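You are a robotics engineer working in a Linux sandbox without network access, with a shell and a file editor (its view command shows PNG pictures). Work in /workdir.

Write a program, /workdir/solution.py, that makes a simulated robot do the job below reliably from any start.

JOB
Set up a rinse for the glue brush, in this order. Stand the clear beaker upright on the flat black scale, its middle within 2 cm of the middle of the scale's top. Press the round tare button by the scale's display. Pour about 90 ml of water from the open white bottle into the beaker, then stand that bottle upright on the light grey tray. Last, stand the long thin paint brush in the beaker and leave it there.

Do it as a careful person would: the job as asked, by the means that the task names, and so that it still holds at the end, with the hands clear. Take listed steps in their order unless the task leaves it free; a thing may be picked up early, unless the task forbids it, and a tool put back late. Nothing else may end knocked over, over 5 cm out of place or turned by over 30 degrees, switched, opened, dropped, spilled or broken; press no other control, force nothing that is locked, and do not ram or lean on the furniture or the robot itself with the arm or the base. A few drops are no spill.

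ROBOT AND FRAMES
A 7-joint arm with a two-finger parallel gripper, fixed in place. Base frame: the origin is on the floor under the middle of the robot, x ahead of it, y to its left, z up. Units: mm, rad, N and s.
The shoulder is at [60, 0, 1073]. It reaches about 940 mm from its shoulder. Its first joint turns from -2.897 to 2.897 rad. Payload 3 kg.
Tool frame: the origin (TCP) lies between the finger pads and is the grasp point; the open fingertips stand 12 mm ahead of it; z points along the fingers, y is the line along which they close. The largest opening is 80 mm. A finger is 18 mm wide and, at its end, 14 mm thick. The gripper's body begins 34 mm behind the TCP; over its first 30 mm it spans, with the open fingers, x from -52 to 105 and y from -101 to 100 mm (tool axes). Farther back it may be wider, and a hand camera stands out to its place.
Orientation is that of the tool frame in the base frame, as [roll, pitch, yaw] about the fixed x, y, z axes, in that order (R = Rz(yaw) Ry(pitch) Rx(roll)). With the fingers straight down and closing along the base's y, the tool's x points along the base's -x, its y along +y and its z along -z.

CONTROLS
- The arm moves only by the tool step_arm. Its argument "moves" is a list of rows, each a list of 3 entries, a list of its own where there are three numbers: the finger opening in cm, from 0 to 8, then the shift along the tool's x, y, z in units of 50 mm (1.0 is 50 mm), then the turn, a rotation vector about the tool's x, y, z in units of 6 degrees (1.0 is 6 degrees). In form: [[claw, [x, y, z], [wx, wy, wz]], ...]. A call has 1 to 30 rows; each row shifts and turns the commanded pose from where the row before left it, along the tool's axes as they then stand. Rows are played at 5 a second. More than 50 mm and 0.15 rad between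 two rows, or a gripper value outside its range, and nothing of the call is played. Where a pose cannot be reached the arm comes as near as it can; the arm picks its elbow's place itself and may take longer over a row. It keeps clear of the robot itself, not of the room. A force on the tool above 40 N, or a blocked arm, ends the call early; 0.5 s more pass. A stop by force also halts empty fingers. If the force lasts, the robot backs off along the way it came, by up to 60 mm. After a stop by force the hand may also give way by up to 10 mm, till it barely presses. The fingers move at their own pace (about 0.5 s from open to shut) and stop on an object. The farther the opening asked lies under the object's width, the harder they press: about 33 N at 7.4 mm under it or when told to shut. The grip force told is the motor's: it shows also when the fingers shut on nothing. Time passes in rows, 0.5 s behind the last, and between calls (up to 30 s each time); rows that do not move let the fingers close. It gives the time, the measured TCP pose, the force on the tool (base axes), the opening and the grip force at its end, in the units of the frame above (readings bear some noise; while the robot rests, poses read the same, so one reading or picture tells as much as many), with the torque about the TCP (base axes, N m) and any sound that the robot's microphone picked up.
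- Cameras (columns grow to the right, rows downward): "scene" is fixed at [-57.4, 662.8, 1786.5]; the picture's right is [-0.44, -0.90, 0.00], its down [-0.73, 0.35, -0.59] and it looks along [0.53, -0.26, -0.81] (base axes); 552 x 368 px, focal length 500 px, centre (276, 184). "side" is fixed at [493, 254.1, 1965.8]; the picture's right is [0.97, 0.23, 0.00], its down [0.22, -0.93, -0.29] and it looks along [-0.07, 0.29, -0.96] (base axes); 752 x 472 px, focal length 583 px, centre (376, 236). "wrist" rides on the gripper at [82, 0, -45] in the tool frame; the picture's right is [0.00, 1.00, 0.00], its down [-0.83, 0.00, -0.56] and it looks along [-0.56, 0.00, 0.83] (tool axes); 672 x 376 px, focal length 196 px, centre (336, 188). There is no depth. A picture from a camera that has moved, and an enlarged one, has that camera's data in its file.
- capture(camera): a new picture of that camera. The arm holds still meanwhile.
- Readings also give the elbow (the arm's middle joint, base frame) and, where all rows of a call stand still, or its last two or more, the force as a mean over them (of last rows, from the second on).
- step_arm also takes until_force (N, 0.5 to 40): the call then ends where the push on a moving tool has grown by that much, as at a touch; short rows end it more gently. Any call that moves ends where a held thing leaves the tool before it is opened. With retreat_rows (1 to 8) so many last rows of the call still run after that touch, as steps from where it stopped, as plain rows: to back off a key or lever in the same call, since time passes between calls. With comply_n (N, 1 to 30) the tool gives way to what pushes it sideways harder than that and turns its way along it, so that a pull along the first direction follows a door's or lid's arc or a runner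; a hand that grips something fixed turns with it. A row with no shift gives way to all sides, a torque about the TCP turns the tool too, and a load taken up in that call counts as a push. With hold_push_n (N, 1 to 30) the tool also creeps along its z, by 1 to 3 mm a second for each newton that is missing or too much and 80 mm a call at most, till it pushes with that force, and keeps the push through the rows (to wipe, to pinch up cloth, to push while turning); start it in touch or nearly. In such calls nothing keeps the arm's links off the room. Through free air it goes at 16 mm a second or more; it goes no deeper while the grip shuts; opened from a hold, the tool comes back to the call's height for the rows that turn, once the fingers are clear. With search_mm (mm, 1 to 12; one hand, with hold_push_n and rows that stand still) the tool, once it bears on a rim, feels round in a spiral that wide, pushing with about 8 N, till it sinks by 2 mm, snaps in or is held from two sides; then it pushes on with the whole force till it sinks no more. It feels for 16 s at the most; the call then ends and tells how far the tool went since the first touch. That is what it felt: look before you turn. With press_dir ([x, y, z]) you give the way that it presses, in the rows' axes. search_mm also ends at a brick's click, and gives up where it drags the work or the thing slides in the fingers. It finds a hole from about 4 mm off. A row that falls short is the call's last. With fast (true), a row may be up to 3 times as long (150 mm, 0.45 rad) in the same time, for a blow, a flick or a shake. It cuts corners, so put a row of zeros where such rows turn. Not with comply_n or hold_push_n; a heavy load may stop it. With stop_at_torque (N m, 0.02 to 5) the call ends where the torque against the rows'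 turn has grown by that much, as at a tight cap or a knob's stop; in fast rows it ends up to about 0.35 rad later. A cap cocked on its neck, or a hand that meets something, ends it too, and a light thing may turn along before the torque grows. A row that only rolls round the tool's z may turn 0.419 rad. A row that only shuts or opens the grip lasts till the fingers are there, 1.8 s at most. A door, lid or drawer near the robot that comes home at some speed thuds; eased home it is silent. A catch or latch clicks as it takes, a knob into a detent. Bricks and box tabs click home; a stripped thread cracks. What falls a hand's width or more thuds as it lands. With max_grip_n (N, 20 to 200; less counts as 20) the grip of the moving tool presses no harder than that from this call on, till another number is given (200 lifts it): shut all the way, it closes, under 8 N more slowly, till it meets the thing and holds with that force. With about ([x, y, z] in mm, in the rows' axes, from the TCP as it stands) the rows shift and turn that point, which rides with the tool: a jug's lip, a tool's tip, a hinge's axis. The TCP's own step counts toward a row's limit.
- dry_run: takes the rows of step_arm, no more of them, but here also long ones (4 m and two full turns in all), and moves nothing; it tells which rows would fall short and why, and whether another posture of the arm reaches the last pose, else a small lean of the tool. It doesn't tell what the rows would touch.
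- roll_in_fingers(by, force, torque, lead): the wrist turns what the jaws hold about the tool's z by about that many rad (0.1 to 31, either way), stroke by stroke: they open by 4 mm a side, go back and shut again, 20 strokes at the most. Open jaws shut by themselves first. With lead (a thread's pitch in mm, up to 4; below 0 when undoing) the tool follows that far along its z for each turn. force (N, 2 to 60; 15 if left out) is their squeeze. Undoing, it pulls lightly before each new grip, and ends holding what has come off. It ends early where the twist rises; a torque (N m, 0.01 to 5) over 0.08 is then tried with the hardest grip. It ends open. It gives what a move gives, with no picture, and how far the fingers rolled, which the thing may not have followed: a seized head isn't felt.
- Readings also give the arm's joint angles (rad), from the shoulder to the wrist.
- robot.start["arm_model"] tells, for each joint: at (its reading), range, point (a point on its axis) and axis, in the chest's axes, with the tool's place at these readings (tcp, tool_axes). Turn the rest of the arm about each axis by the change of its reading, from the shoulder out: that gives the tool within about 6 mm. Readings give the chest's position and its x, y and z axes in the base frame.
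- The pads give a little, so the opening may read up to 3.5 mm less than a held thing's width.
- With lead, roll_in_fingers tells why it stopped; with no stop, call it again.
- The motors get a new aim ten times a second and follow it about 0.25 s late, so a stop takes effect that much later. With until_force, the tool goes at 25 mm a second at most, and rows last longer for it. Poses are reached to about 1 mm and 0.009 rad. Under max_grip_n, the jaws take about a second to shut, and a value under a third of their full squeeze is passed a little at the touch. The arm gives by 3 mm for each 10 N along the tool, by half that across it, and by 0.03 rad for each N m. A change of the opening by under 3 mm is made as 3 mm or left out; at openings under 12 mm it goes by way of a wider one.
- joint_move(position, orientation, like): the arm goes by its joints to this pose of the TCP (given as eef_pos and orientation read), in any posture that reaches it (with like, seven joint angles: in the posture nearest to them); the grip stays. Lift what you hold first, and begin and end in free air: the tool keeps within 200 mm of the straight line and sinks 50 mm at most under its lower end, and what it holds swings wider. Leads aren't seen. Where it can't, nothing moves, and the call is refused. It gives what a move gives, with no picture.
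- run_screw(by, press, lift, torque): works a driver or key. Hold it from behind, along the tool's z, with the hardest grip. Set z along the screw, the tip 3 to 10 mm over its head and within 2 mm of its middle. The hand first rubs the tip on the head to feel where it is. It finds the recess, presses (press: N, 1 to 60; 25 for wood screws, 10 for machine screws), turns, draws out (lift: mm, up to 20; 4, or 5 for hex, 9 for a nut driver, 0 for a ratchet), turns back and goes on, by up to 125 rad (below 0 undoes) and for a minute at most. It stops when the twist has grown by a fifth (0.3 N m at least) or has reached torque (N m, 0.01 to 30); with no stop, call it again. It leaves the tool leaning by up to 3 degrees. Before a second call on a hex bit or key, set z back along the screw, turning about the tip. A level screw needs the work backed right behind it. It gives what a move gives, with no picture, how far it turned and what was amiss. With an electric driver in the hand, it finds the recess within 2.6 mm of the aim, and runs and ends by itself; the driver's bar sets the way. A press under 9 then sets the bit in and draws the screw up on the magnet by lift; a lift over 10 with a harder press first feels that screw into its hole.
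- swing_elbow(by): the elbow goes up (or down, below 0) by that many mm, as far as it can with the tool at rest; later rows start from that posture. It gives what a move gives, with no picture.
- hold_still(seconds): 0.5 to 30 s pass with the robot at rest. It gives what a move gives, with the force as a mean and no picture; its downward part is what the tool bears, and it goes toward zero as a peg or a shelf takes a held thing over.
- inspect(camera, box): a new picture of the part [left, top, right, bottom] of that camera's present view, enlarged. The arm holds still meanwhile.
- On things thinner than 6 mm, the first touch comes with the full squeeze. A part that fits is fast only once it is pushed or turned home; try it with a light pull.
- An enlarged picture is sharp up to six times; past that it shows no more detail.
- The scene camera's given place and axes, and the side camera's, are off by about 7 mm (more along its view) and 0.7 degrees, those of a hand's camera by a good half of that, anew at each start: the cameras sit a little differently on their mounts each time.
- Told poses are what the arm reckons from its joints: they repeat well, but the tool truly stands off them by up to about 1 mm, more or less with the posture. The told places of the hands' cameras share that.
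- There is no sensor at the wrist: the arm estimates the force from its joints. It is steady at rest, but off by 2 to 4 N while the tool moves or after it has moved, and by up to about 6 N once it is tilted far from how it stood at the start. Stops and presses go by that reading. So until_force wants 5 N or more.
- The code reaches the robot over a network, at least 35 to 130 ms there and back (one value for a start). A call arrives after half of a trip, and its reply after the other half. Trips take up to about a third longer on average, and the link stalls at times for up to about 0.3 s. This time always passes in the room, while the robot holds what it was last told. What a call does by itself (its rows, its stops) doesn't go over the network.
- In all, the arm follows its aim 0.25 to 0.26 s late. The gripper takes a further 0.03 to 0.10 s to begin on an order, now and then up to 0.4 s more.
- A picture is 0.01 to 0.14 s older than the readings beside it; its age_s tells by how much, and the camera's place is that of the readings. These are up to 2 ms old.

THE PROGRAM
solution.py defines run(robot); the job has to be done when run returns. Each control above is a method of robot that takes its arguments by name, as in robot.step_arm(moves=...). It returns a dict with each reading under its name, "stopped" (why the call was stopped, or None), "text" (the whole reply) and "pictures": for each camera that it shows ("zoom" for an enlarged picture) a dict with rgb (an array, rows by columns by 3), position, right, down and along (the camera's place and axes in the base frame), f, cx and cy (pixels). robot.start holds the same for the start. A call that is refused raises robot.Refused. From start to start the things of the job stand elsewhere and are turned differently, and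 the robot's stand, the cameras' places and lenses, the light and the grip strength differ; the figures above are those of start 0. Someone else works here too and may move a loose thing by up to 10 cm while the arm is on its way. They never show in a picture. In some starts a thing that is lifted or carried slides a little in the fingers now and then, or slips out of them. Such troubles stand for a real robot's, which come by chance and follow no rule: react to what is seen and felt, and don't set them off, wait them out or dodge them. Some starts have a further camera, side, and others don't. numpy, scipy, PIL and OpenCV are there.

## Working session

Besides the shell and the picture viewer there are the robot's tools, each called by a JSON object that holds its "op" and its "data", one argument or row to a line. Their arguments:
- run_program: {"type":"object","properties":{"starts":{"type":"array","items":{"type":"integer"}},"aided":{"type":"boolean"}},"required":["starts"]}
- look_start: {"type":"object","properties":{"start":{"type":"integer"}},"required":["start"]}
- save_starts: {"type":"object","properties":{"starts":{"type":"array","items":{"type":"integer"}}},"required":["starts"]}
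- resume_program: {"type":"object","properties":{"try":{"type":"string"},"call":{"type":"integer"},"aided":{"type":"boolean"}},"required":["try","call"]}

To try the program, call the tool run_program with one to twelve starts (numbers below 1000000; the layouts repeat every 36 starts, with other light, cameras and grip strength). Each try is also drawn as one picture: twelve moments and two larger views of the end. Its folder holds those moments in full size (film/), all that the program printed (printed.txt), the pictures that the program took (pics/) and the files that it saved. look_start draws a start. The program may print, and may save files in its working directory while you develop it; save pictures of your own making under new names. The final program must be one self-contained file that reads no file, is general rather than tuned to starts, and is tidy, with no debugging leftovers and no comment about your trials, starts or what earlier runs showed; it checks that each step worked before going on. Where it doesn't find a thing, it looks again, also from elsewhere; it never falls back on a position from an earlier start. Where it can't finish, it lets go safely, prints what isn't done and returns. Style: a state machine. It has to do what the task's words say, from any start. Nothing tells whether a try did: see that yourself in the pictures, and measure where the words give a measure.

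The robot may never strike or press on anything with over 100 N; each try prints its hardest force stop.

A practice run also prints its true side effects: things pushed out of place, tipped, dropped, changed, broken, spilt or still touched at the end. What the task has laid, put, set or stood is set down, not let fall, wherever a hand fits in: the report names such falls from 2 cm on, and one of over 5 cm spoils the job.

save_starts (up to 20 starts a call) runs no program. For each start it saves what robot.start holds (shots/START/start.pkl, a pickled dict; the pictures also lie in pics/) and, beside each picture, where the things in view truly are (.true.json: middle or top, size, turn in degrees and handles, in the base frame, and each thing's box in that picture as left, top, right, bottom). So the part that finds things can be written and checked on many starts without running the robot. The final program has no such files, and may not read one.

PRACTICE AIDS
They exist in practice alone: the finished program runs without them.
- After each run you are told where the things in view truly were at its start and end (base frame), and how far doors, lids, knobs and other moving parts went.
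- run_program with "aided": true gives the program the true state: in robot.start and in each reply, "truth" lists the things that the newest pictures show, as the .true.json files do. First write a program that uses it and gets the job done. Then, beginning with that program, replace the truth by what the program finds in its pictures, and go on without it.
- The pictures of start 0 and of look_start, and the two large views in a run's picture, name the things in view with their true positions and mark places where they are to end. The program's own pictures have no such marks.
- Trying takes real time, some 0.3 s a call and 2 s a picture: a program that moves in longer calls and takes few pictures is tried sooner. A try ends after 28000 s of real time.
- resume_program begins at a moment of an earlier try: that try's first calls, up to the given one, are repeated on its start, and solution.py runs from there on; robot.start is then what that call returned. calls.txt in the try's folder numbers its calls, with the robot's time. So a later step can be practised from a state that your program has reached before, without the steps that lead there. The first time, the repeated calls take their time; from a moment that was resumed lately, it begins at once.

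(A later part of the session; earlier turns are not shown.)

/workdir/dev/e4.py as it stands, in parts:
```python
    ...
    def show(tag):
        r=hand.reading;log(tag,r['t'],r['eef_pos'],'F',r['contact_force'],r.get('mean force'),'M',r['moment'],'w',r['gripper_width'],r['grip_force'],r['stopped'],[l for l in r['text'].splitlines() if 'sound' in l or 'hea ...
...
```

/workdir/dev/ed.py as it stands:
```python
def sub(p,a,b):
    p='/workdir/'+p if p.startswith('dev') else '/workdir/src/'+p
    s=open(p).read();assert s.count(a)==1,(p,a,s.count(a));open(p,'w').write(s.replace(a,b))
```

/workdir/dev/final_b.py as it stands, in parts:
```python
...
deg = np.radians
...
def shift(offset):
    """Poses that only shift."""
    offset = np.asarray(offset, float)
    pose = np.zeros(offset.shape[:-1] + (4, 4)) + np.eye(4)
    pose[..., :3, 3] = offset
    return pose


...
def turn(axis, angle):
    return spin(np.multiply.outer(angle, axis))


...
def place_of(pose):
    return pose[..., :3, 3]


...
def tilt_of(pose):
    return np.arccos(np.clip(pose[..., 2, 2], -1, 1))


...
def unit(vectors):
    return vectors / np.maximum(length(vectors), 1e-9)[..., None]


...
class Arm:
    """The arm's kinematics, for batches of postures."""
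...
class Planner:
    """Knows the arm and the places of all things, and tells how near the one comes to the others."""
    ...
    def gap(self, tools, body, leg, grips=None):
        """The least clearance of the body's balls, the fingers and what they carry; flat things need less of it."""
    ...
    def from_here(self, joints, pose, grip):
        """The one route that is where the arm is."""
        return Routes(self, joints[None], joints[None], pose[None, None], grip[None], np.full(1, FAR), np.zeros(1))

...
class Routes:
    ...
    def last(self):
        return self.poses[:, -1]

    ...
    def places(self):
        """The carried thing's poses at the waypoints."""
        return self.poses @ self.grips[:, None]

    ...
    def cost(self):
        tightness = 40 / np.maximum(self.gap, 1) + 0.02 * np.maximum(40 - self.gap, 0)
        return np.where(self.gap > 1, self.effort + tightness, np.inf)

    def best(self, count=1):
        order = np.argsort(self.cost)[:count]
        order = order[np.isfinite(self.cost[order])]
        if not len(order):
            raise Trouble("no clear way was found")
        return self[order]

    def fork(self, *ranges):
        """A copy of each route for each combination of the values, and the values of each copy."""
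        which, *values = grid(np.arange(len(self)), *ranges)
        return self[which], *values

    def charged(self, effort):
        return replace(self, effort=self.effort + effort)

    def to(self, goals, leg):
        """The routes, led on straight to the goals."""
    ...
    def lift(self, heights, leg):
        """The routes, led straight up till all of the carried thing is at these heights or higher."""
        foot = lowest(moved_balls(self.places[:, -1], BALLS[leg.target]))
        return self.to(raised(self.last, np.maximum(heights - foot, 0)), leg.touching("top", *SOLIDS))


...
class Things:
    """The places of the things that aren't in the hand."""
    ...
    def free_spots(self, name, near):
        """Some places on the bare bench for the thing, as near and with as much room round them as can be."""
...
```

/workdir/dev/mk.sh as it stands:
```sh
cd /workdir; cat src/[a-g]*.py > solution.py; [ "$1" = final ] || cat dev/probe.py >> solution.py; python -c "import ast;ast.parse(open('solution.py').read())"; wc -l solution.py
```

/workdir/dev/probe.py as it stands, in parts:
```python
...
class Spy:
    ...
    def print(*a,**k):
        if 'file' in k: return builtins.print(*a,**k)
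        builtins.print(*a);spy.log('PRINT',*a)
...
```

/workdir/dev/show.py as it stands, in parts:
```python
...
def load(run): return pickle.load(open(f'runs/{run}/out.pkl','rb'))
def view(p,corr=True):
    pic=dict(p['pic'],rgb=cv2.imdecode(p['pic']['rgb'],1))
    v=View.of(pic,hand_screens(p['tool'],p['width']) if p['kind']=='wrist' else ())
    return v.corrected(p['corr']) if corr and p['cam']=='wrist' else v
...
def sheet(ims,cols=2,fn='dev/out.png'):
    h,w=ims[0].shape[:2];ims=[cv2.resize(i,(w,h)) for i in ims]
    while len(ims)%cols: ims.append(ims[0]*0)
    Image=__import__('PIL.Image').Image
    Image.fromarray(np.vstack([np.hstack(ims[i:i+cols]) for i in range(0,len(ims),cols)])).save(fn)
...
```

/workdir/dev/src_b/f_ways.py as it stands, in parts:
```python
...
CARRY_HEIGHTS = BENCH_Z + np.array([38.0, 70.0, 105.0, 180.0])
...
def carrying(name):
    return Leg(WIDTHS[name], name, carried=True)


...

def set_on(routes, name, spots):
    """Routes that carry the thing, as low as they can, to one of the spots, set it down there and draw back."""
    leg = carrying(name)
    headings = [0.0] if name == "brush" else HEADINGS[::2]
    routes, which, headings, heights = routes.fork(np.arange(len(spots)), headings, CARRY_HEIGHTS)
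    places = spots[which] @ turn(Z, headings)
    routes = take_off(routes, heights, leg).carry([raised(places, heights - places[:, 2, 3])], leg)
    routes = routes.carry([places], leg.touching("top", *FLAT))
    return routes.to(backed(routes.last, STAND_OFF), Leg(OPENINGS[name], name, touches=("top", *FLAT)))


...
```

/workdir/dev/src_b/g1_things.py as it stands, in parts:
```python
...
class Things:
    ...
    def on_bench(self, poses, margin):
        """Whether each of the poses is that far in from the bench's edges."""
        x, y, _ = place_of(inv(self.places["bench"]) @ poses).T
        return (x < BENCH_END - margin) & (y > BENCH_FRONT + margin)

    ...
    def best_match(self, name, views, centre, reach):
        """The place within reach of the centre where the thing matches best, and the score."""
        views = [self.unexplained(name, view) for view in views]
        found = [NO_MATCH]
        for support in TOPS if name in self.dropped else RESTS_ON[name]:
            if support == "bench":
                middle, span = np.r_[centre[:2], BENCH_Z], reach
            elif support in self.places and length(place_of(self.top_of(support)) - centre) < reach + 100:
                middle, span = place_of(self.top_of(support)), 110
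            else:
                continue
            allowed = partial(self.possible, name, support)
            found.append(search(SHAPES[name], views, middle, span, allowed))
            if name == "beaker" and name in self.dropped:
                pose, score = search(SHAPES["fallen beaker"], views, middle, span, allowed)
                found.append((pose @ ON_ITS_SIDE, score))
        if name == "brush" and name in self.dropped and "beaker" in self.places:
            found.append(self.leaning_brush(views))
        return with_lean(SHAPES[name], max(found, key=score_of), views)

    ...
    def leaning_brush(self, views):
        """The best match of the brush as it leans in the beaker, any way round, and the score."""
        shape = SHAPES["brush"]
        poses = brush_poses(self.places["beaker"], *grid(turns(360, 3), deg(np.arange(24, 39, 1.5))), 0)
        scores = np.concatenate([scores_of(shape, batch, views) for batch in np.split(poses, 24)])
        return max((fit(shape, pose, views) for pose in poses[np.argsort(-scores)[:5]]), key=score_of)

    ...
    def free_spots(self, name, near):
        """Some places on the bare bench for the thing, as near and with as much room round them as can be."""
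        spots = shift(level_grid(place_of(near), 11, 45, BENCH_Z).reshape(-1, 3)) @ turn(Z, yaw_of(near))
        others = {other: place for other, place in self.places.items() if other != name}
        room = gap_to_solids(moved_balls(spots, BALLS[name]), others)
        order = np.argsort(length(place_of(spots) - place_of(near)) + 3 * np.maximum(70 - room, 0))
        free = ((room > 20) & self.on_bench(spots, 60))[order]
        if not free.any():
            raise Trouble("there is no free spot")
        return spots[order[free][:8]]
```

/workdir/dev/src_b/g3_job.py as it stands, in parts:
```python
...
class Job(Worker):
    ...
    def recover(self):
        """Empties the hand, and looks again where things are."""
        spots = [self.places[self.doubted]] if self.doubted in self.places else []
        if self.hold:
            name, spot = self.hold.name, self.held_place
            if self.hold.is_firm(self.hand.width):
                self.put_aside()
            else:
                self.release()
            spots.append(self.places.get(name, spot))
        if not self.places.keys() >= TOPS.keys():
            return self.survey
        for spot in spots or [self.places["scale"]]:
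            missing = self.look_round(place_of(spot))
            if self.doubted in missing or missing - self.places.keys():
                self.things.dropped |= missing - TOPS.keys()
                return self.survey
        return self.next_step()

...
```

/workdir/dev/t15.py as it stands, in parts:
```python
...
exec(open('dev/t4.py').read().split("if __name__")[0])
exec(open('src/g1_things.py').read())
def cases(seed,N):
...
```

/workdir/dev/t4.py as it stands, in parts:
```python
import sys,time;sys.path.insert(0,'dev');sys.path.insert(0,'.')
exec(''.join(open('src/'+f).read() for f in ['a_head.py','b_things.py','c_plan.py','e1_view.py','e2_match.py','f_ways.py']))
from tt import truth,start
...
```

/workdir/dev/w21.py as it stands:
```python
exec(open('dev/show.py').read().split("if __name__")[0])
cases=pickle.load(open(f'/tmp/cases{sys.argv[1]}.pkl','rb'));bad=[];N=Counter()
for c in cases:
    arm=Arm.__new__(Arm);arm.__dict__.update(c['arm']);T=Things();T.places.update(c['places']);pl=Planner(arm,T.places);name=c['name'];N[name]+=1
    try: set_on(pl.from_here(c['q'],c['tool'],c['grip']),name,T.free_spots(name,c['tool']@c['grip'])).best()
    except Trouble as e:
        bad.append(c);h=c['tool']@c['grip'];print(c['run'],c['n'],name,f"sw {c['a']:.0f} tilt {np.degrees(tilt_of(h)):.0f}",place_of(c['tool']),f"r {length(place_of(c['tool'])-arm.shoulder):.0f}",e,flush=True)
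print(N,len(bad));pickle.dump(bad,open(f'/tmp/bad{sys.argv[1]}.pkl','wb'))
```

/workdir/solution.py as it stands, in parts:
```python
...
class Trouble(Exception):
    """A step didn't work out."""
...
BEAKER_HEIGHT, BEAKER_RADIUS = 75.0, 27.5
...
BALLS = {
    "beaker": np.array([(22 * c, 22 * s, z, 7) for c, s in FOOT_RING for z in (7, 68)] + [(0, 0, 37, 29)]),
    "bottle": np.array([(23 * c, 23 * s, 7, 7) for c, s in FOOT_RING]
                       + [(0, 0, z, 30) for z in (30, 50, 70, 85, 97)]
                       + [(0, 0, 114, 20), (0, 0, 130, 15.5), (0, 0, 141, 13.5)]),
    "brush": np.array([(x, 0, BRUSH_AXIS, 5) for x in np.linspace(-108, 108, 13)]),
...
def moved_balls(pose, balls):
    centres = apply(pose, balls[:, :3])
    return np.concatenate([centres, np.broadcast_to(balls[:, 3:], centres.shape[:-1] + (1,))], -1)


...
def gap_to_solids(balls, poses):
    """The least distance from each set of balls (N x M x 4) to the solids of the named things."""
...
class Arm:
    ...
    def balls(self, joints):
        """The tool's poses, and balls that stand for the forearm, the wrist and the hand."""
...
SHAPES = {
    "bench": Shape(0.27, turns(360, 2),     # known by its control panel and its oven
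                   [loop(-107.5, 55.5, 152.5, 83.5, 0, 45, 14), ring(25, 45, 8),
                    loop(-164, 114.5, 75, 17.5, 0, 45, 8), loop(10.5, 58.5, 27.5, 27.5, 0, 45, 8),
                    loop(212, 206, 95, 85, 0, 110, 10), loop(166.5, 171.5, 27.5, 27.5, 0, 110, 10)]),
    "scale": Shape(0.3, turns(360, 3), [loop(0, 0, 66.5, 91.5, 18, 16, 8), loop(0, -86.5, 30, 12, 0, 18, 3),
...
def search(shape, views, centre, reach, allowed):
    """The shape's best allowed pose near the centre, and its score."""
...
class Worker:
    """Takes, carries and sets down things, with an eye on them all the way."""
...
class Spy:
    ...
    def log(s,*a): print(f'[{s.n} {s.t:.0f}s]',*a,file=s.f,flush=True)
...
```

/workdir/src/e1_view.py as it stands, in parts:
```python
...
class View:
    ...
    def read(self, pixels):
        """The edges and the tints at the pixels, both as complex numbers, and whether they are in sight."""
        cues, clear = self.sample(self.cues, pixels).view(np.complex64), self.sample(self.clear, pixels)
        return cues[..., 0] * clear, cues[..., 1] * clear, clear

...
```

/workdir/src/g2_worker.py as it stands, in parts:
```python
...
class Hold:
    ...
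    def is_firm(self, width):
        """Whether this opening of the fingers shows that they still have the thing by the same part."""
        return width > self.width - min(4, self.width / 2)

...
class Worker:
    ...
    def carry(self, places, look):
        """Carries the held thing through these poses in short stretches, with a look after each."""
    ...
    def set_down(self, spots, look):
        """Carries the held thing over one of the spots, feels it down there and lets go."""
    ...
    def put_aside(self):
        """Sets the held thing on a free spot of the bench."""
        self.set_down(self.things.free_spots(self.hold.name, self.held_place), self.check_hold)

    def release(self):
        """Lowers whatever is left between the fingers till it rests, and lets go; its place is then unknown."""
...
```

```bash
cd /workdir; cat > /tmp/e5.py <<'EOF'
exec(open('dev/ed.py').read())
sub('f_ways.py', '''def set_on(routes, name, spots):''', '''def detours(route, name):
    """Routes that lift the carried thing, draw it towards the arm's foot and turn it; the least of them first."""
    leg = carrying(name)
    routes, heights, inward, twists = route.fork(CARRY_HEIGHTS, [0, 120, 240], deg([0, 50, -50, 100, -100]))
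    routes = routes.charged((heights - CARRY_HEIGHTS[0]) / 25 + inward / 100 + abs(twists)).lift(heights, leg)
    tcp = place_of(routes.last)
    way = unit((route.planner.arm.shoulder - tcp) * [1, 1, 0]) * inward[:, None]
    routes = routes.to(shift(tcp + way) @ turn(Z, twists) @ shift(-tcp) @ routes.last, leg)
    _, firsts = np.unique(routes.last.round(1), axis=0, return_index=True)
    return [routes[[k]] for k in sorted(firsts, key=routes.cost.item) if np.isfinite(routes.cost[k])]


def set_on(routes, name, spots):''')
sub('g2_worker.py', '''        """Sets the held thing on a free spot of the bench."""
        self.set_down(self.things.free_spots(self.hold.name, self.held_place), self.check_hold)
''', '''        """Sets the held thing on a free spot of the bench, if need be by a detour; tells whether there was a way."""
        name, here = self.hold.name, self.here()
        for route in (here, *detours(here, name)):
            spots = self.things.free_spots(name, route.places[0, -1])
            if np.isfinite(set_on(route, name, spots).cost).any():
                self.carry(route.places[0, 1:], self.check_hold)
                self.set_down(spots, self.check_hold)
                return True
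        return False
''')
sub('g3_job.py', '''            if self.hold.is_firm(self.hand.width):
                self.put_aside()
            else:
                self.release()
''', '''            if not (self.hold.is_firm(self.hand.width) and self.put_aside()):
                self.release()
''')
EOF
python /tmp/e5.py
cat > dev/w23.py <<'EOF'
exec(open('dev/show.py').read().split("if __name__")[0])
bad=pickle.load(open(f'/tmp/bad{sys.argv[1]}.pkl','rb'))
for c in bad:
    arm=Arm.__new__(Arm);arm.__dict__.update(c['arm']);T=Things();T.places.update(c['places']);pl=Planner(arm,T.places);name=c['name'];t0=time.time()
    here=pl.from_here(c['q'],c['tool'],c['grip']);D=detours(here,name);ok=None
    for k,route in enumerate(D):
        try: spots=T.free_spots(name,route.places[0,-1])
        except Trouble: print('nospot');continue
        r=set_on(route,name,spots)
        if np.isfinite(r.cost).any(): ok=k;break
    print(c['run'][4:],c['n'],name,f"sw {c['a']:.0f} tilt {np.degrees(tilt_of(c['tool']@c['grip'])):.0f}",len(D),'ok',ok,f'{time.time()-t0:.1f}s',(place_of(route.last)[0]-place_of(c['tool']),f'gap {r.best().gap[0]:.0f}') if ok is not None else '',flush=True)
EOF
export OMP_NUM_THREADS=1; (python dev/w23.py 0 > /tmp/a0.txt &  python dev/w23.py 1 > /tmp/a1.txt; wait); cat /tmp/a0.txt /tmp/a1.txt | cut -c1-140
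```

```text
start513063 314 brush sw 30 tilt 43 24 ok 3 0.2s (array([-209.9, -116.3,    0. ]), 'gap 9')
start10 566 brush sw -30 tilt 30 30 ok None 1.6s 
start25 271 brush sw -30 tilt 30 34 ok None 1.8s 
start70 258 brush sw -18 tilt 90 19 ok 2 0.2s (array([-106.1,  -56.1,    0. ]), 'gap 14')
start68 267 brush sw 16 tilt 88 14 ok 2 0.2s (array([  0. ,   0. , 118.2]), 'gap 12')
start68 233 brush sw -23 tilt 23 41 ok 1 0.1s (array([0., 0., 0.]), 'gap 9')
start41 185 brush sw -21 tilt 21 38 ok 1 0.2s (array([-0.,  0., 39.]), 'gap 12')
start26 240 brush sw 25 tilt 43 15 ok 1 0.1s (array([0., 0., 0.]), 'gap 49')
start26 238 brush sw 16 tilt 37 18 ok 1 0.1s (array([0., 0., 0.]), 'gap 12')
start26 230 brush sw -12 tilt 12 20 ok 1 0.1s (array([ 0., -0.,  0.]), 'gap 9')
start26 234 brush sw 6 tilt 21 18 ok 1 0.1s (array([0., 0., 0.]), 'gap 12')
start19 299 brush sw -19 tilt 91 39 ok 9 0.7s (array([-103.8,  -60.2,   41.5]), 'gap 11')
start552472 563 brush sw -22 tilt 94 37 ok 7 0.6s (array([-99.9, -66.5,   0. ]), 'gap 10')
start552472 299 brush sw -25 tilt 98 20 ok 15 0.9s (array([-97.9, -69.4,  47.6]), 'gap 6')
start552472 109 bottle sw -14 tilt 14 35 ok 1 0.8s (array([0. , 0. , 3.6]), 'gap 28')
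start24 203 brush sw 15 tilt 15 60 ok None 3.6s 
start24 231 brush sw 22 tilt 22 30 ok None 1.4s 
start24 223 brush sw 26 tilt 26 27 ok None 1.2s 
start71 267 brush sw -17 tilt 71 19 ok 2 0.2s (array([-114.5,  -36. ,    0. ]), 'gap 15')
start71 261 brush sw 29 tilt 16 24 ok 1 0.2s (array([ 0., -0.,  0.]), 'gap 12')
start69 219 brush sw 25 tilt 25 21 ok 3 0.2s (array([-101.9,  -63.4,    0. ]), 'gap 28')
start69 233 brush sw -20 tilt 92 13 ok 5 0.4s (array([-205.4, -124.2,    0. ]), 'gap 13')
start69 227 brush sw -4 tilt 44 19 ok 2 0.2s (array([-103.2,  -61.3,    0. ]), 'gap 16')
start69 237 brush sw 11 tilt 61 13 ok 2 0.2s (array([  0. ,   0. , 107.5]), 'gap 12')
start69 223 brush sw -18 tilt 31 22 ok 1 0.1s (array([-103.5,  -60.7,    0. ]), 'gap 16')
start67 255 brush sw -9 tilt 49 18 ok 2 0.2s (array([-105.8,  -56.7,    0. ]), 'gap 22')
start67 227 brush sw 28 tilt 29 12 ok 1 0.1s (array([ -38.5, -113.7,    0. ]), 'gap 48')
start67 265 brush sw -20 tilt 92 26 ok 18 1.0s (array([-207.4, -120.7,    0. ]), 'gap 7')
start42 261 brush sw -30 tilt 56 28 ok None 1.4s 
start20 233 brush sw -24 tilt 96 19 ok 1 0.2s (array([-109. ,  -50.3,    0. ]), 'gap 8')
start20 195 brush sw 18 tilt 18 12 ok 1 0.1s (array([0., 0., 0.]), 'gap 47')
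```

```bash
cd /workdir; cat > dev/sab_brush.py <<'EOF'
def SABOTAGE(job,spy):
    done=set();H=Worker.check_hold
    def check_hold(self):
        if self.hold.name=='brush' and spy.state=='place_brush' and np.degrees(tilt_of(self.held_place))>25:
            for k in 'ab':
                if k not in done:
                    done.add(k);spy.log('SABOTAGE',k);raise Trouble('sabotage')
        return H(self)
    Worker.check_hold=check_hold
    P=Worker.put_aside
    def put_aside(self):
        if 'b' in done and 'c' not in done: done.add('c');spy.log('SABOTAGE no way');return False
        return P(self)
    Worker.put_aside=put_aside
    D=detours
    def dt(route,name):
        r=D(route,name);spy.log('detours',len(r));return r
    globals()['detours']=dt
EOF
sh dev/mk.sh; cat dev/sab_brush.py >> solution.py
```

```text
1848 solution.py
```

{"op": "run_program", "data": {
  "starts": [513063,69,26],
  "aided": true
}}

```text
start 513063: the program ran to its end; ended at 1414 s after 672 calls; force stops 0; side effects: none; picture: runs/035_start513063/film.png
truly, at the start (base frame, mm): beaker middle [356.0, 365.0, 938.0], turned -34.0 degrees; bench scale middle [705.0, 418.0, 909.0], turned -28.0 degrees; bench scale tare button middle [713.0, 316.0, 919.0], slid to -0.0 (shut 0.0, open 2.0); rinse water bottle middle [478.0, 424.0, 974.0], turned 41.0 degrees; parts tray middle [332.0, 544.0, 905.0], turned -45.0 degrees; small paint brush middle [173.0, 524.0, 905.0], turned 169.0 degrees; red emergency stop button middle [320.0, 667.0, 965.0], slid to 0.0 (shut 0.0, open 6.0)
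truly, at the end (base frame, mm): beaker middle [705.0, 419.0, 956.0], turned -64.0 degrees; bench scale middle [705.0, 418.0, 909.0], turned -28.0 degrees; bench scale tare button middle [713.0, 316.0, 919.0], slid to -0.0 (shut 0.0, open 2.0); rinse water bottle middle [333.0, 544.0, 981.0], turned 55.0 degrees; parts tray middle [332.0, 544.0, 905.0], turned -45.0 degrees; small paint brush middle [728.0, 392.0, 998.0], turned 130.0 degrees; lid middle [552.0, 127.0, 908.0], turned -45.0 degrees; purple start button middle [622.0, 608.0, 1015.0], slid to -0.0 (shut 0.0, open 3.0); cure time dial middle [559.0, 672.0, 1019.0], turned to 0.0 degrees (shut 0.0, open 110.0); curing drawer middle [584.0, 633.0, 927.0], slid to 0.0 (shut 0.0, open 115.0)
truly, parts that move: bench scale tare button slides from 0 (shut) to 2 (open) mm: -0 at the start, -0 to 2 on the way, -0 at the end; red emergency stop button slides from 0 (shut) to 6 (open) mm: 0 at the start, 0 to 0 on the way, 0 at the end; purple start button slides from 0 (shut) to 3 (open) mm: -0 at the start, -0 to -0 on the way, -0 at the end; cure time dial turns from 0 (shut) to 110 (open) degrees: 0 at the start, 0 to 0 on the way, 0 at the end; curing drawer slides from 0 (shut) to 115 (open) mm: 0 at the start, 0 to 0 on the way, 0 at the end; main switch turns from 0 (shut) to 90 (open) degrees: 90 at the start, 90 to 90 on the way, 90 at the end; blue reset button slides from 0 (shut) to 3 (open) mm: -0 at the start, -0 to -0 on the way, -0 at the end; conveyor switch turns from 0 (shut) to 70 (open) degrees: 0 at the start, 0 to 0 on the way, 0 at the end
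poured 90.3 g
place_brush: sabotage
place_brush: sabotage
survey: not found: brush
survey: not found: brush
survey: not found: brush
survey: not found: brush
survey: not found: brush
survey: not found: brush
survey: not found: brush
not done: the brush in the beaker

start 69: the program ran to its end; ended at 440 s after 386 calls; force stops 0; side effects: none; picture: runs/035_start69/film.png
truly, at the start (base frame, mm): beaker middle [478.0, 652.0, 938.0], turned -157.0 degrees; bench scale middle [610.0, 387.0, 909.0], turned -64.0 degrees; bench scale tare button middle [558.0, 299.0, 919.0], slid to -0.0 (shut 0.0, open 2.0); rinse water bottle middle [435.0, 278.0, 974.0], turned -11.0 degrees; parts tray middle [288.0, 634.0, 905.0], turned -26.0 degrees; small paint brush middle [252.0, 450.0, 905.0], turned 117.0 degrees
truly, at the end (base frame, mm): beaker middle [608.0, 373.0, 956.0], turned 149.0 degrees; bench scale middle [610.0, 387.0, 909.0], turned -64.0 degrees; bench scale tare button middle [558.0, 299.0, 919.0], slid to -0.0 (shut 0.0, open 2.0); rinse water bottle middle [290.0, 633.0, 981.0], turned 65.0 degrees; parts tray middle [288.0, 634.0, 905.0], turned -26.0 degrees; small paint brush middle [606.0, 408.0, 1018.0], turned -84.0 degrees; lid middle [552.0, 198.0, 908.0], turned -45.0 degrees; purple start button middle [622.0, 679.0, 1015.0], slid to -0.0 (shut 0.0, open 3.0)
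truly, parts that move: bench scale tare button slides from 0 (shut) to 2 (open) mm: -0 at the start, -0 to 1.4 on the way, -0 at the end; purple start button slides from 0 (shut) to 3 (open) mm: -0 at the start, -0 to -0 on the way, -0 at the end; cure time dial turns from 0 (shut) to 110 (open) degrees: 0 at the start, 0 to 0 on the way, 0 at the end; curing drawer slides from 0 (shut) to 115 (open) mm: 0 at the start, 0 to 0 on the way, 0 at the end; red emergency stop button slides from 0 (shut) to 6 (open) mm: 0 at the start, 0 to 0 on the way, 0 at the end; main switch turns from 0 (shut) to 90 (open) degrees: 90 at the start, 90 to 90 on the way, 90 at the end; blue reset button slides from 0 (shut) to 3 (open) mm: -0 at the start, -0 to -0 on the way, -0 at the end; conveyor switch turns from 0 (shut) to 70 (open) degrees: 0 at the start, 0 to 0 on the way, 0 at the end
poured 91.5 g
place_brush: sabotage
place_brush: sabotage
all done

start 26: the program ran to its end; ended at 620 s after 498 calls; force stops 0; side effects: none; picture: runs/035_start26/film.png
truly, at the start (base frame, mm): beaker middle [539.0, 522.0, 938.0], turned -135.0 degrees; bench scale middle [668.0, 336.0, 909.0], turned -50.0 degrees; bench scale tare button middle [638.0, 238.0, 919.0], slid to -0.0 (shut 0.0, open 2.0); rinse water bottle middle [445.0, 277.0, 974.0], turned 36.0 degrees; parts tray middle [205.0, 706.0, 905.0], turned 139.0 degrees; small paint brush middle [334.0, 476.0, 905.0], turned 174.0 degrees; lid middle [587.0, 163.0, 908.0], turned -45.0 degrees
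truly, at the end (base frame, mm): beaker middle [670.0, 333.0, 956.0], turned -164.0 degrees; bench scale middle [668.0, 336.0, 909.0], turned -50.0 degrees; bench scale tare button middle [638.0, 238.0, 919.0], slid to -0.0 (shut 0.0, open 2.0); rinse water bottle middle [206.0, 706.0, 981.0], turned 103.0 degrees; parts tray middle [205.0, 706.0, 905.0], turned 139.0 degrees; small paint brush middle [652.0, 364.0, 1018.0], turned -59.0 degrees; lid middle [587.0, 163.0, 908.0], turned -45.0 degrees; purple start button middle [658.0, 643.0, 1015.0], slid to -0.0 (shut 0.0, open 3.0)
truly, parts that move: bench scale tare button slides from 0 (shut) to 2 (open) mm: -0 at the start, -0 to 1.5 on the way, -0 at the end; purple start button slides from 0 (shut) to 3 (open) mm: -0 at the start, -0 to -0 on the way, -0 at the end; cure time dial turns from 0 (shut) to 110 (open) degrees: 0 at the start, 0 to 0 on the way, 0 at the end; red emergency stop button slides from 0 (shut) to 6 (open) mm: 0 at the start, 0 to 0 on the way, 0 at the end; curing drawer slides from 0 (shut) to 115 (open) mm: 0 at the start, 0 to 0 on the way, 0 at the end; main switch turns from 0 (shut) to 90 (open) degrees: 90 at the start, 90 to 90 on the way, 90 at the end; blue reset button slides from 0 (shut) to 3 (open) mm: -0 at the start, -0 to -0 on the way, -0 at the end; conveyor switch turns from 0 (shut) to 70 (open) degrees: 0 at the start, 0 to 0 on the way, 0 at the end
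take_beaker: the beaker isn't where it was
poured 91.1 g
place_brush: sabotage
place_brush: sabotage
take_brush: the brush isn't where it was
take_brush: the brush isn't where it was
take_brush: the brush isn't where it was
take_brush: the brush isn't where it was
take_brush: the brush isn't where it was
all done
```

```bash
cd /workdir; for s in 513063 69 26; do echo == $s; sed -n '/STATE take_brush/,$p' runs/035_start$s/log.txt | grep -v "  watch\|  grams\|  locate  \(scale\|tray\|bottle\)\|  find.*\(bench\|scale\|tray\|bottle\|beaker\)$\|errs" | cut -c1-170 | sed 's/stopped in row.*on the r//' | head -42; done
```

```text
== 513063
[228 272s] STATE take_brush cpu 82
[238 292s] STATE place_brush cpu 86
[253 304s] TRUE SLIDE brush [-1.3 -0.6  1.8] total [-1.3 -0.6  1.8] tilt 2 z 1083.0 w 5.3
[279 324s] SABOTAGE a
[279 324s] PRINT place_brush: sabotage
[279 324s] STATE recover cpu 91
[279 324s] detours 16
[280 325s] TRUE SLIDE brush [-0.8  0.5  2.1] total [-2.1 -0.   3.9] tilt 23 z 1062.0 w 5.3
[300 344s] TRUE SLIDE brush [ 0.9 -0.1 -4.1] total [-1.2 -0.2 -0.2] tilt 0 z 905.0 w 5.3
[300 344s] STOP step_arm  [748.9, 222.2, 915.7] [-1.5, 1.0, 
[312 360s]   locate  beaker 0.53 True
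[312 360s]   locate  brush 0.31 True
[312 360s] STATE take_brush cpu 93
[322 380s] STATE place_brush cpu 99
[335 391s] SABOTAGE b
[335 391s] PRINT place_brush: sabotage
[335 391s] STATE recover cpu 101
[335 391s] SABOTAGE no way
[337 400s] TRUE SLIDE brush [-2.  -0.3 -5.2] total [-2.  -0.3 -5.2] tilt 23 z 1024.0 w 2.7
[338 404s] TRUE SLIDE brush [ -6.4  -0.1 -10.3] total [ -8.4  -0.4 -15.5] tilt 15 z 1012.0 w 2.7
[338 404s] STOP step_arm  [783.9, 326.1, 1046.0] [-0.5, 1.7,
[350 422s]   locate  beaker 0.45 True
[350 422s]   find /0.10 brush
[350 422s] STATE survey cpu 104
[368 452s]   find /0.06 brush
[377 486s]   find /0.06 brush
[384 524s]   find /0.05 brush
[384 524s] PRINT survey: not found: brush
[384 524s] STATE recover cpu 191
[393 565s]   locate  beaker 0.41 True
[393 565s]   find /0.10 brush
[393 565s] STATE survey cpu 194
[411 596s]   find /0.06 brush
[420 633s]   find /0.06 brush
[427 673s]   find /0.05 brush
[427 673s] PRINT survey: not found: brush
[427 673s] STATE recover cpu 294
[436 714s]   locate  beaker 0.41 True
[436 714s]   find /0.10 brush
[436 714s] STATE survey cpu 297
[454 743s]   find /0.06 brush
[463 780s]   find /0.05 brush
== 69
[199 226s] STATE take_brush cpu 56
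[209 242s] STATE place_brush cpu 59
[236 261s] SABOTAGE a
[236 261s] PRINT place_brush: sabotage
[236 261s] STATE recover cpu 62
[236 261s] detours 20
[267 286s] STOP step_arm  [440.2, 529.1, 915.2] [0.2, -0.1, 
[279 302s]   locate  brush 0.30 True
[279 302s] STATE take_brush cpu 64
[289 318s] STATE place_brush cpu 68
[312 336s] SABOTAGE b
[312 336s] PRINT place_brush: sabotage
[312 336s] STATE recover cpu 72
[312 336s] SABOTAGE no way
[315 348s] TRUE SLIDE brush [-32.7   5.6  32. ] total [-32.7   5.6  32. ] tilt 149 z 968.0 w 0.0
[315 348s] STOP step_arm stopped in row 15: the held thing left the tool; the commanded pose is now the measured one [590.7, 441.4, 1015.1] [-0.2, -0.4, 0.6] 0.0
[327 363s]   locate  beaker 0.36 True
[327 363s]   find /0.27 brush
[327 363s] STATE take_brush cpu 75
[337 385s] STATE place_brush cpu 81
[364 409s] TRUTH MOVED beaker [609.0, 387.0, 956.0] 153.0 -> [609.0, 376.0, 956.0] 150.0 tilt 0
[365 410s] TRUTH MOVED beaker [609.0, 376.0, 956.0] 150.0 -> [608.0, 373.0, 956.0] 149.0 tilt 0
[367 413s] STATE check cpu 84
[386 439s]   locate  beaker 0.15/0.40 True
[386 439s]   locate  brush 0.17/0.19 True
[386 439s] PRINT all done
[386 439s] END cpu 87
== 26
[231 262s] STATE take_brush cpu 64
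[241 277s] STATE place_brush cpu 67
[266 297s] SABOTAGE a
[266 297s] PRINT place_brush: sabotage
[266 297s] STATE recover cpu 70
[266 297s] detours 28
[287 316s] STOP step_arm  [420.6, 445.0, 915.8] [-0.5, 1.0, 
[299 330s]   locate  brush 0.35 True
[299 330s] STATE take_brush cpu 71
[309 348s] STATE place_brush cpu 74
[328 363s] SABOTAGE b
[328 363s] PRINT place_brush: sabotage
[328 363s] STATE recover cpu 77
[328 363s] SABOTAGE no way
[331 376s] TRUE SLIDE brush [-43.7 -31.7  54.3] total [-43.7 -31.7  54.3] tilt 101 z 928.0 w 0.0
[331 376s] STOP step_arm stopped in row 25: the held thing left the tool; the commanded pose is now the measured one [639.6, 387.3, 996.5] [1.4, 1.0, 1.5] 0.0
[343 390s]   locate  beaker 0.41 True
[343 390s]   find /0.22 brush
[343 390s] STATE take_brush cpu 80
[350 405s] PRINT take_brush: the brush isn't where it was
[350 405s] STATE recover cpu 86
[360 422s]   locate  beaker 0.37 True
[360 422s]   locate  brush 0.22/0.24 True
[360 422s] STATE take_brush cpu 88
[367 436s] PRINT take_brush: the brush isn't where it was
[367 436s] STATE recover cpu 92
[377 452s]   locate  beaker 0.38 True
[377 452s]   locate  brush 0.22/0.23 True
[377 452s] STATE take_brush cpu 95
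[384 465s] PRINT take_brush: the brush isn't where it was
[384 465s] STATE recover cpu 99
[394 482s]   locate  beaker 0.37 True
[394 482s]   locate  brush 0.22/0.23 True
[394 482s] STATE take_brush cpu 101
[404 498s] TRUTH MOVED brush [652.0, 444.0, 921.0] -37.0 -> [661.0, 455.0, 924.0] -33.0 tilt 18
[405 500s] TRUTH MOVED brush [661.0, 455.0, 924.0] -33.0 -> [667.0, 463.0, 924.0] -45.0 tilt 18
[405 500s] PRINT take_brush: the brush isn't where it was
[405 500s] STATE recover cpu 104
[406 502s] TRUTH MOVED brush [667.0, 463.0, 924.0] -45.0 -> [658.0, 452.0, 921.0] -40.0 tilt 126
[415 515s]   locate  beaker 0.38 True
[415 515s]   locate  brush 0.07/0.23 True
[415 515s] STATE take_brush cpu 106
```

```bash
cd /workdir; grep -n "STOP" runs/035_start513063/log.txt | sed 's/stopped in row.*on the r//' | cut -c1-140; grep -n "STOP" runs/034_start513063/log.txt | sed 's/stopped in row.*on the r//' | cut -c1-140; cat > /tmp/v.py <<'EOF'
exec(open('dev/show.py').read().split("if __name__")[0])
P=[p for p in load('035_start513063') if p['kind']=='wrist']
ims=[]
for n in (298,306,321,327,344,347):
    p=min(P,key=lambda p:abs(p['n']-n));im=view(p).rgb.copy();cv2.putText(im,str(p['n']),(5,20),0,0.7,(255,0,0),2);ims.append(im)
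sheet(ims,3)
EOF
python /tmp/v.py
```

```text
33:[61 103s] STOP step_arm  [706.4, 418.7, 973.3] [0.5, 0.9, 0.5] 57.0
95:[215 256s] STOP step_arm  [337.9, 542.1, 992.6] [-4.3, -1.3, 0.6] 57.8
131:[300 344s] STOP step_arm  [748.9, 222.2, 915.7] [-1.5, 1.0, -0.7] 5.3
153:[338 404s] STOP step_arm  [783.9, 326.1, 1046.0] [-0.5, 1.7, 2.1] 2.7
33:[61 95s] STOP step_arm  [706.0, 417.6, 973.3] [-1.9, 1.0, -1.4] 57.0
54:[97 146s] STOP step_arm  [705.5, 418.3, 972.9] [-2.3, 1.1, 1.2] 57.4
60:[111 167s] STOP step_arm  [714.1, 316.6, 931.6] [-1.3, 2.6, 3.1] 0.0
116:[251 293s] STOP step_arm  [338.3, 541.7, 992.7] [-3.9, -0.7, 1.7] 58.5
```

View /workdir/dev/out.png

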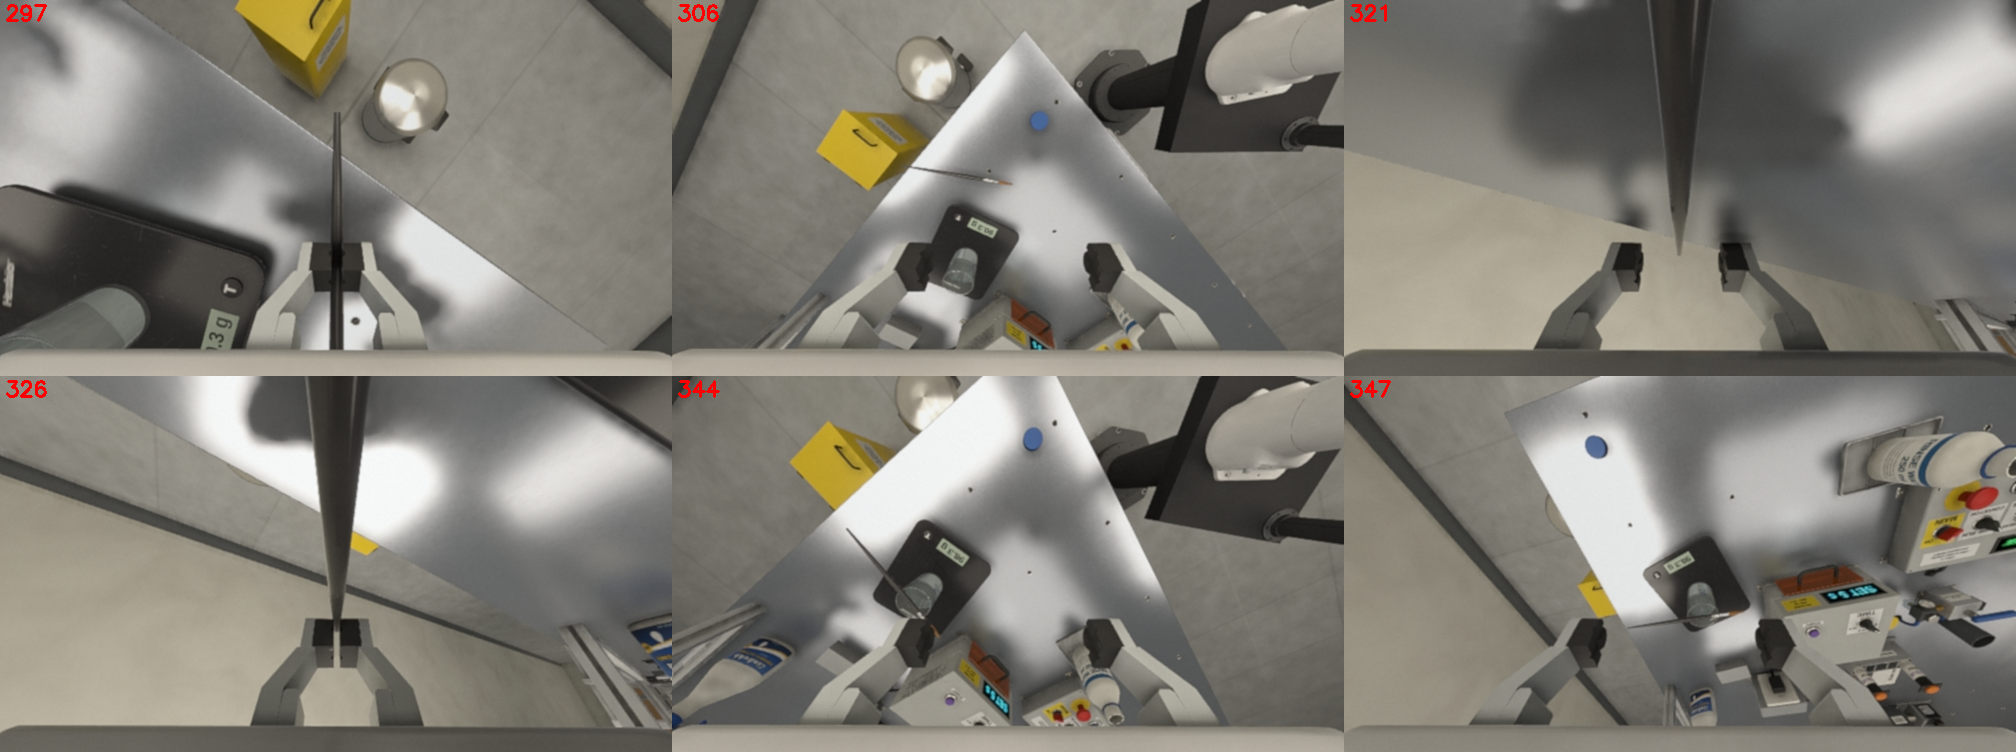

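```bash
cd /workdir; cat > /tmp/e6.py <<'EOF'
exec(open('dev/ed.py').read())
sub('g1_things.py', '''            found.append(self.leaning_brush(views))
''', '''            rim, allowed = place_of(self.places["beaker"]) + BEAKER_HEIGHT * Z, partial(self.possible, name, "bench")
            found += [self.leaning_brush(views), search(SHAPES[name], views, rim, 60, allowed)]
''')
sub('g1_things.py', '''        room = gap_to_solids(moved_balls(spots, BALLS[name]), others)
''', '''        balls = moved_balls(spots, BALLS[name])
        room = gap_to_solids(balls, others)
''')
sub('g1_things.py', '''self.on_bench(spots, 60))[order]''', '''self.on_bench(shift(balls[..., :3]), 40).all(0))[order]''')
EOF
python /tmp/e6.py
export OMP_NUM_THREADS=1; (python dev/w21.py 0 > /tmp/b0.txt &  python dev/w21.py 1 > /tmp/b1.txt; wait); tail -qn1 /tmp/b0.txt /tmp/b1.txt; grep -c "free spot" /tmp/b0.txt /tmp/b1.txt; (python dev/w23.py 0 > /tmp/a0.txt &  python dev/w23.py 1 > /tmp/a1.txt; wait); grep "None\|nospot" /tmp/a0.txt /tmp/a1.txt | cut -c1-140
cat > dev/sab_resume.py <<'EOF'
def SABOTAGE(job,spy):
    job.tared=job.poured=True;job.grams=90;job.things.dropped.add('brush')
EOF
sh dev/mk.sh; cat dev/sab_resume.py >> solution.py; sed -n 340,346p runs/035_start513063/calls.txt
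```

```text
Counter({'brush': 162, 'bottle': 72, 'beaker': 36}) 10
Counter({'brush': 161, 'bottle': 72, 'beaker': 36}) 19
/tmp/b0.txt:0
/tmp/b1.txt:0
/tmp/a0.txt:nospot
/tmp/a0.txt:nospot
/tmp/a0.txt:nospot
/tmp/a0.txt:nospot
/tmp/a0.txt:nospot
/tmp/a0.txt:nospot
/tmp/a0.txt:nospot
/tmp/a0.txt:nospot
/tmp/a0.txt:nospot
/tmp/a0.txt:nospot
/tmp/a0.txt:start10 566 brush sw -30 tilt 30 30 ok None 1.8s 
/tmp/a0.txt:start25 271 brush sw -30 tilt 30 34 ok None 2.2s 
/tmp/a1.txt:nospot
/tmp/a1.txt:nospot
/tmp/a1.txt:nospot
/tmp/a1.txt:nospot
/tmp/a1.txt:nospot
/tmp/a1.txt:nospot
/tmp/a1.txt:nospot
/tmp/a1.txt:nospot
/tmp/a1.txt:nospot
/tmp/a1.txt:nospot
/tmp/a1.txt:nospot
/tmp/a1.txt:nospot
/tmp/a1.txt:nospot
/tmp/a1.txt:nospot
/tmp/a1.txt:nospot
/tmp/a1.txt:nospot
/tmp/a1.txt:start24 203 brush sw 15 tilt 15 60 ok None 2.7s 
/tmp/a1.txt:start24 231 brush sw 22 tilt 22 30 ok None 1.9s 
/tmp/a1.txt:start24 223 brush sw 26 tilt 26 27 ok None 1.6s 
/tmp/a1.txt:start42 261 brush sw -30 tilt 56 28 ok None 2.0s 
1850 solution.py
340 407.0 s step_arm
341 409.4 s step_arm
342 414.1 s joint_move
343 415.2 s step_arm
344 415.3 s capture
345 417.8 s joint_move
346 418.8 s step_arm
```

{"op": "resume_program", "data": {
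  "try": "035_start513063",
  "call": 344,
  "aided": true
}}

```text
start 513063: the program crashed; ended at 415 s after 0 calls; force stops 0; side effects: none; picture: runs/036_start513063/film.png
truly, at the start (base frame, mm): beaker middle [356.0, 365.0, 938.0], turned -34.0 degrees; bench scale middle [705.0, 418.0, 909.0], turned -28.0 degrees; bench scale tare button middle [713.0, 316.0, 919.0], slid to -0.0 (shut 0.0, open 2.0); rinse water bottle middle [478.0, 424.0, 974.0], turned 41.0 degrees; parts tray middle [332.0, 544.0, 905.0], turned -45.0 degrees; small paint brush middle [173.0, 524.0, 905.0], turned 169.0 degrees; red emergency stop button middle [320.0, 667.0, 965.0], slid to 0.0 (shut 0.0, open 6.0)
truly, at the end (base frame, mm): beaker middle [705.0, 419.0, 956.0], turned -64.0 degrees; bench scale middle [705.0, 418.0, 909.0], turned -28.0 degrees; bench scale tare button middle [713.0, 316.0, 919.0], slid to -0.0 (shut 0.0, open 2.0); rinse water bottle middle [333.0, 544.0, 981.0], turned 55.0 degrees; parts tray middle [332.0, 544.0, 905.0], turned -45.0 degrees; small paint brush middle [728.0, 392.0, 998.0], turned 130.0 degrees; lid middle [552.0, 127.0, 908.0], turned -45.0 degrees; purple start button middle [622.0, 608.0, 1015.0], slid to -0.0 (shut 0.0, open 3.0); cure time dial middle [559.0, 672.0, 1019.0], turned to 0.0 degrees (shut 0.0, open 110.0); curing drawer middle [584.0, 633.0, 927.0], slid to 0.0 (shut 0.0, open 115.0)
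truly, parts that move: bench scale tare button slides from 0 (shut) to 2 (open) mm: -0 at the start, -0 to 2 on the way, -0 at the end; red emergency stop button slides from 0 (shut) to 6 (open) mm: 0 at the start, 0 to 0 on the way, 0 at the end; purple start button slides from 0 (shut) to 3 (open) mm: -0 at the start, -0 to -0 on the way, -0 at the end; cure time dial turns from 0 (shut) to 110 (open) degrees: 0 at the start, 0 to 0 on the way, 0 at the end; curing drawer slides from 0 (shut) to 115 (open) mm: 0 at the start, 0 to 0 on the way, 0 at the end; main switch turns from 0 (shut) to 90 (open) degrees: 90 at the start, 90 to 90 on the way, 90 at the end; blue reset button slides from 0 (shut) to 3 (open) mm: -0 at the start, -0 to -0 on the way, -0 at the end; conveyor switch turns from 0 (shut) to 70 (open) degrees: 0 at the start, 0 to 0 on the way, 0 at the end
Traceback (most recent call last):
  File "solution.py", line 1847, in run
    try: job.run()
         ~~~~~~~^^
  File "solution.py", line 1553, in run
    state = state()
  File "solution.py", line 1806, in g
    spy.state=name;spy.log('STATE',name,f'cpu {time.process_time()-t0:.0f}');r=f(self,*a)
                                                                               ~^^^^^^^^^
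  File "solution.py", line 1574, in survey
    scene = self.eye.views["scene"].pose
            ~~~~~~~~~~~~~~^^^^^^^^^
KeyError: 'scene'
```

```bash
cd /workdir; ls; ls src dev | head -100; wc -l src/*.py; cat dev/mk.sh
```

```text
dev
pics
runs
shots
solution.py
src
start0
tt.py
dev:
al_tray.png
arm.py
b1.py
b2.py
b3.py
b4.py
b5.py
b6.py
base.py
bench.pkl
cal1.py
e1.py
e2.py
e3.py
e4.py
e5.py
e6.py
ed.py
final_a.py
final_b.py
h1.py
h2.py
held.pkl
mk.sh
mk4.py
mont.py
o1.py
o2.py
o3.py
out.png
p0.txt
p1.txt
probe.py
sab.py
sab_brush.py
sab_resume.py
sab_rim.py
sabmk.py
sh2.py
show.py
src_a
src_b
src_v1
sum.sh
t1.py
t10.py
t11.py
t12.py
t13.py
t14.py
t15.py
t16.py
t17.py
t18.py
t2.py
t3.py
t4.py
t5.py
t6.py
t7.py
t8.py
t9.py
tmp.py
v1.py
v10.py
v11.py
v12.py
v13.py
v14.py
v15.py
v16.py
v17.py
v17_016_start1.pkl
v17_018_start0.pkl
v18.py
v19.py
v2.py
v20.py
v21.py
v22.py
v23.py
v3.py
v8.py
v9.py
vv.py
w1.py
w10.py
w11.py
w12.py
w13.py
w14.py
w15.py
w16.py
w17.py
w18.py
w19.py
w2.py
w20.py
w21.py
  136 src/a_head.py
   80 src/b_things.py
  204 src/c_plan.py
   77 src/d_hand.py
  169 src/e1_view.py
  217 src/e2_match.py
   47 src/e3_display.py
   45 src/e4_eye.py
  166 src/f_ways.py
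  139 src/g1_things.py
  245 src/g2_worker.py
  232 src/g3_job.py
 1757 total
cd /workdir; cat src/[a-g]*.py > solution.py; [ "$1" = final ] || cat dev/probe.py >> solution.py; python -c "import ast;ast.parse(open('solution.py').read())"; wc -l solution.py
```

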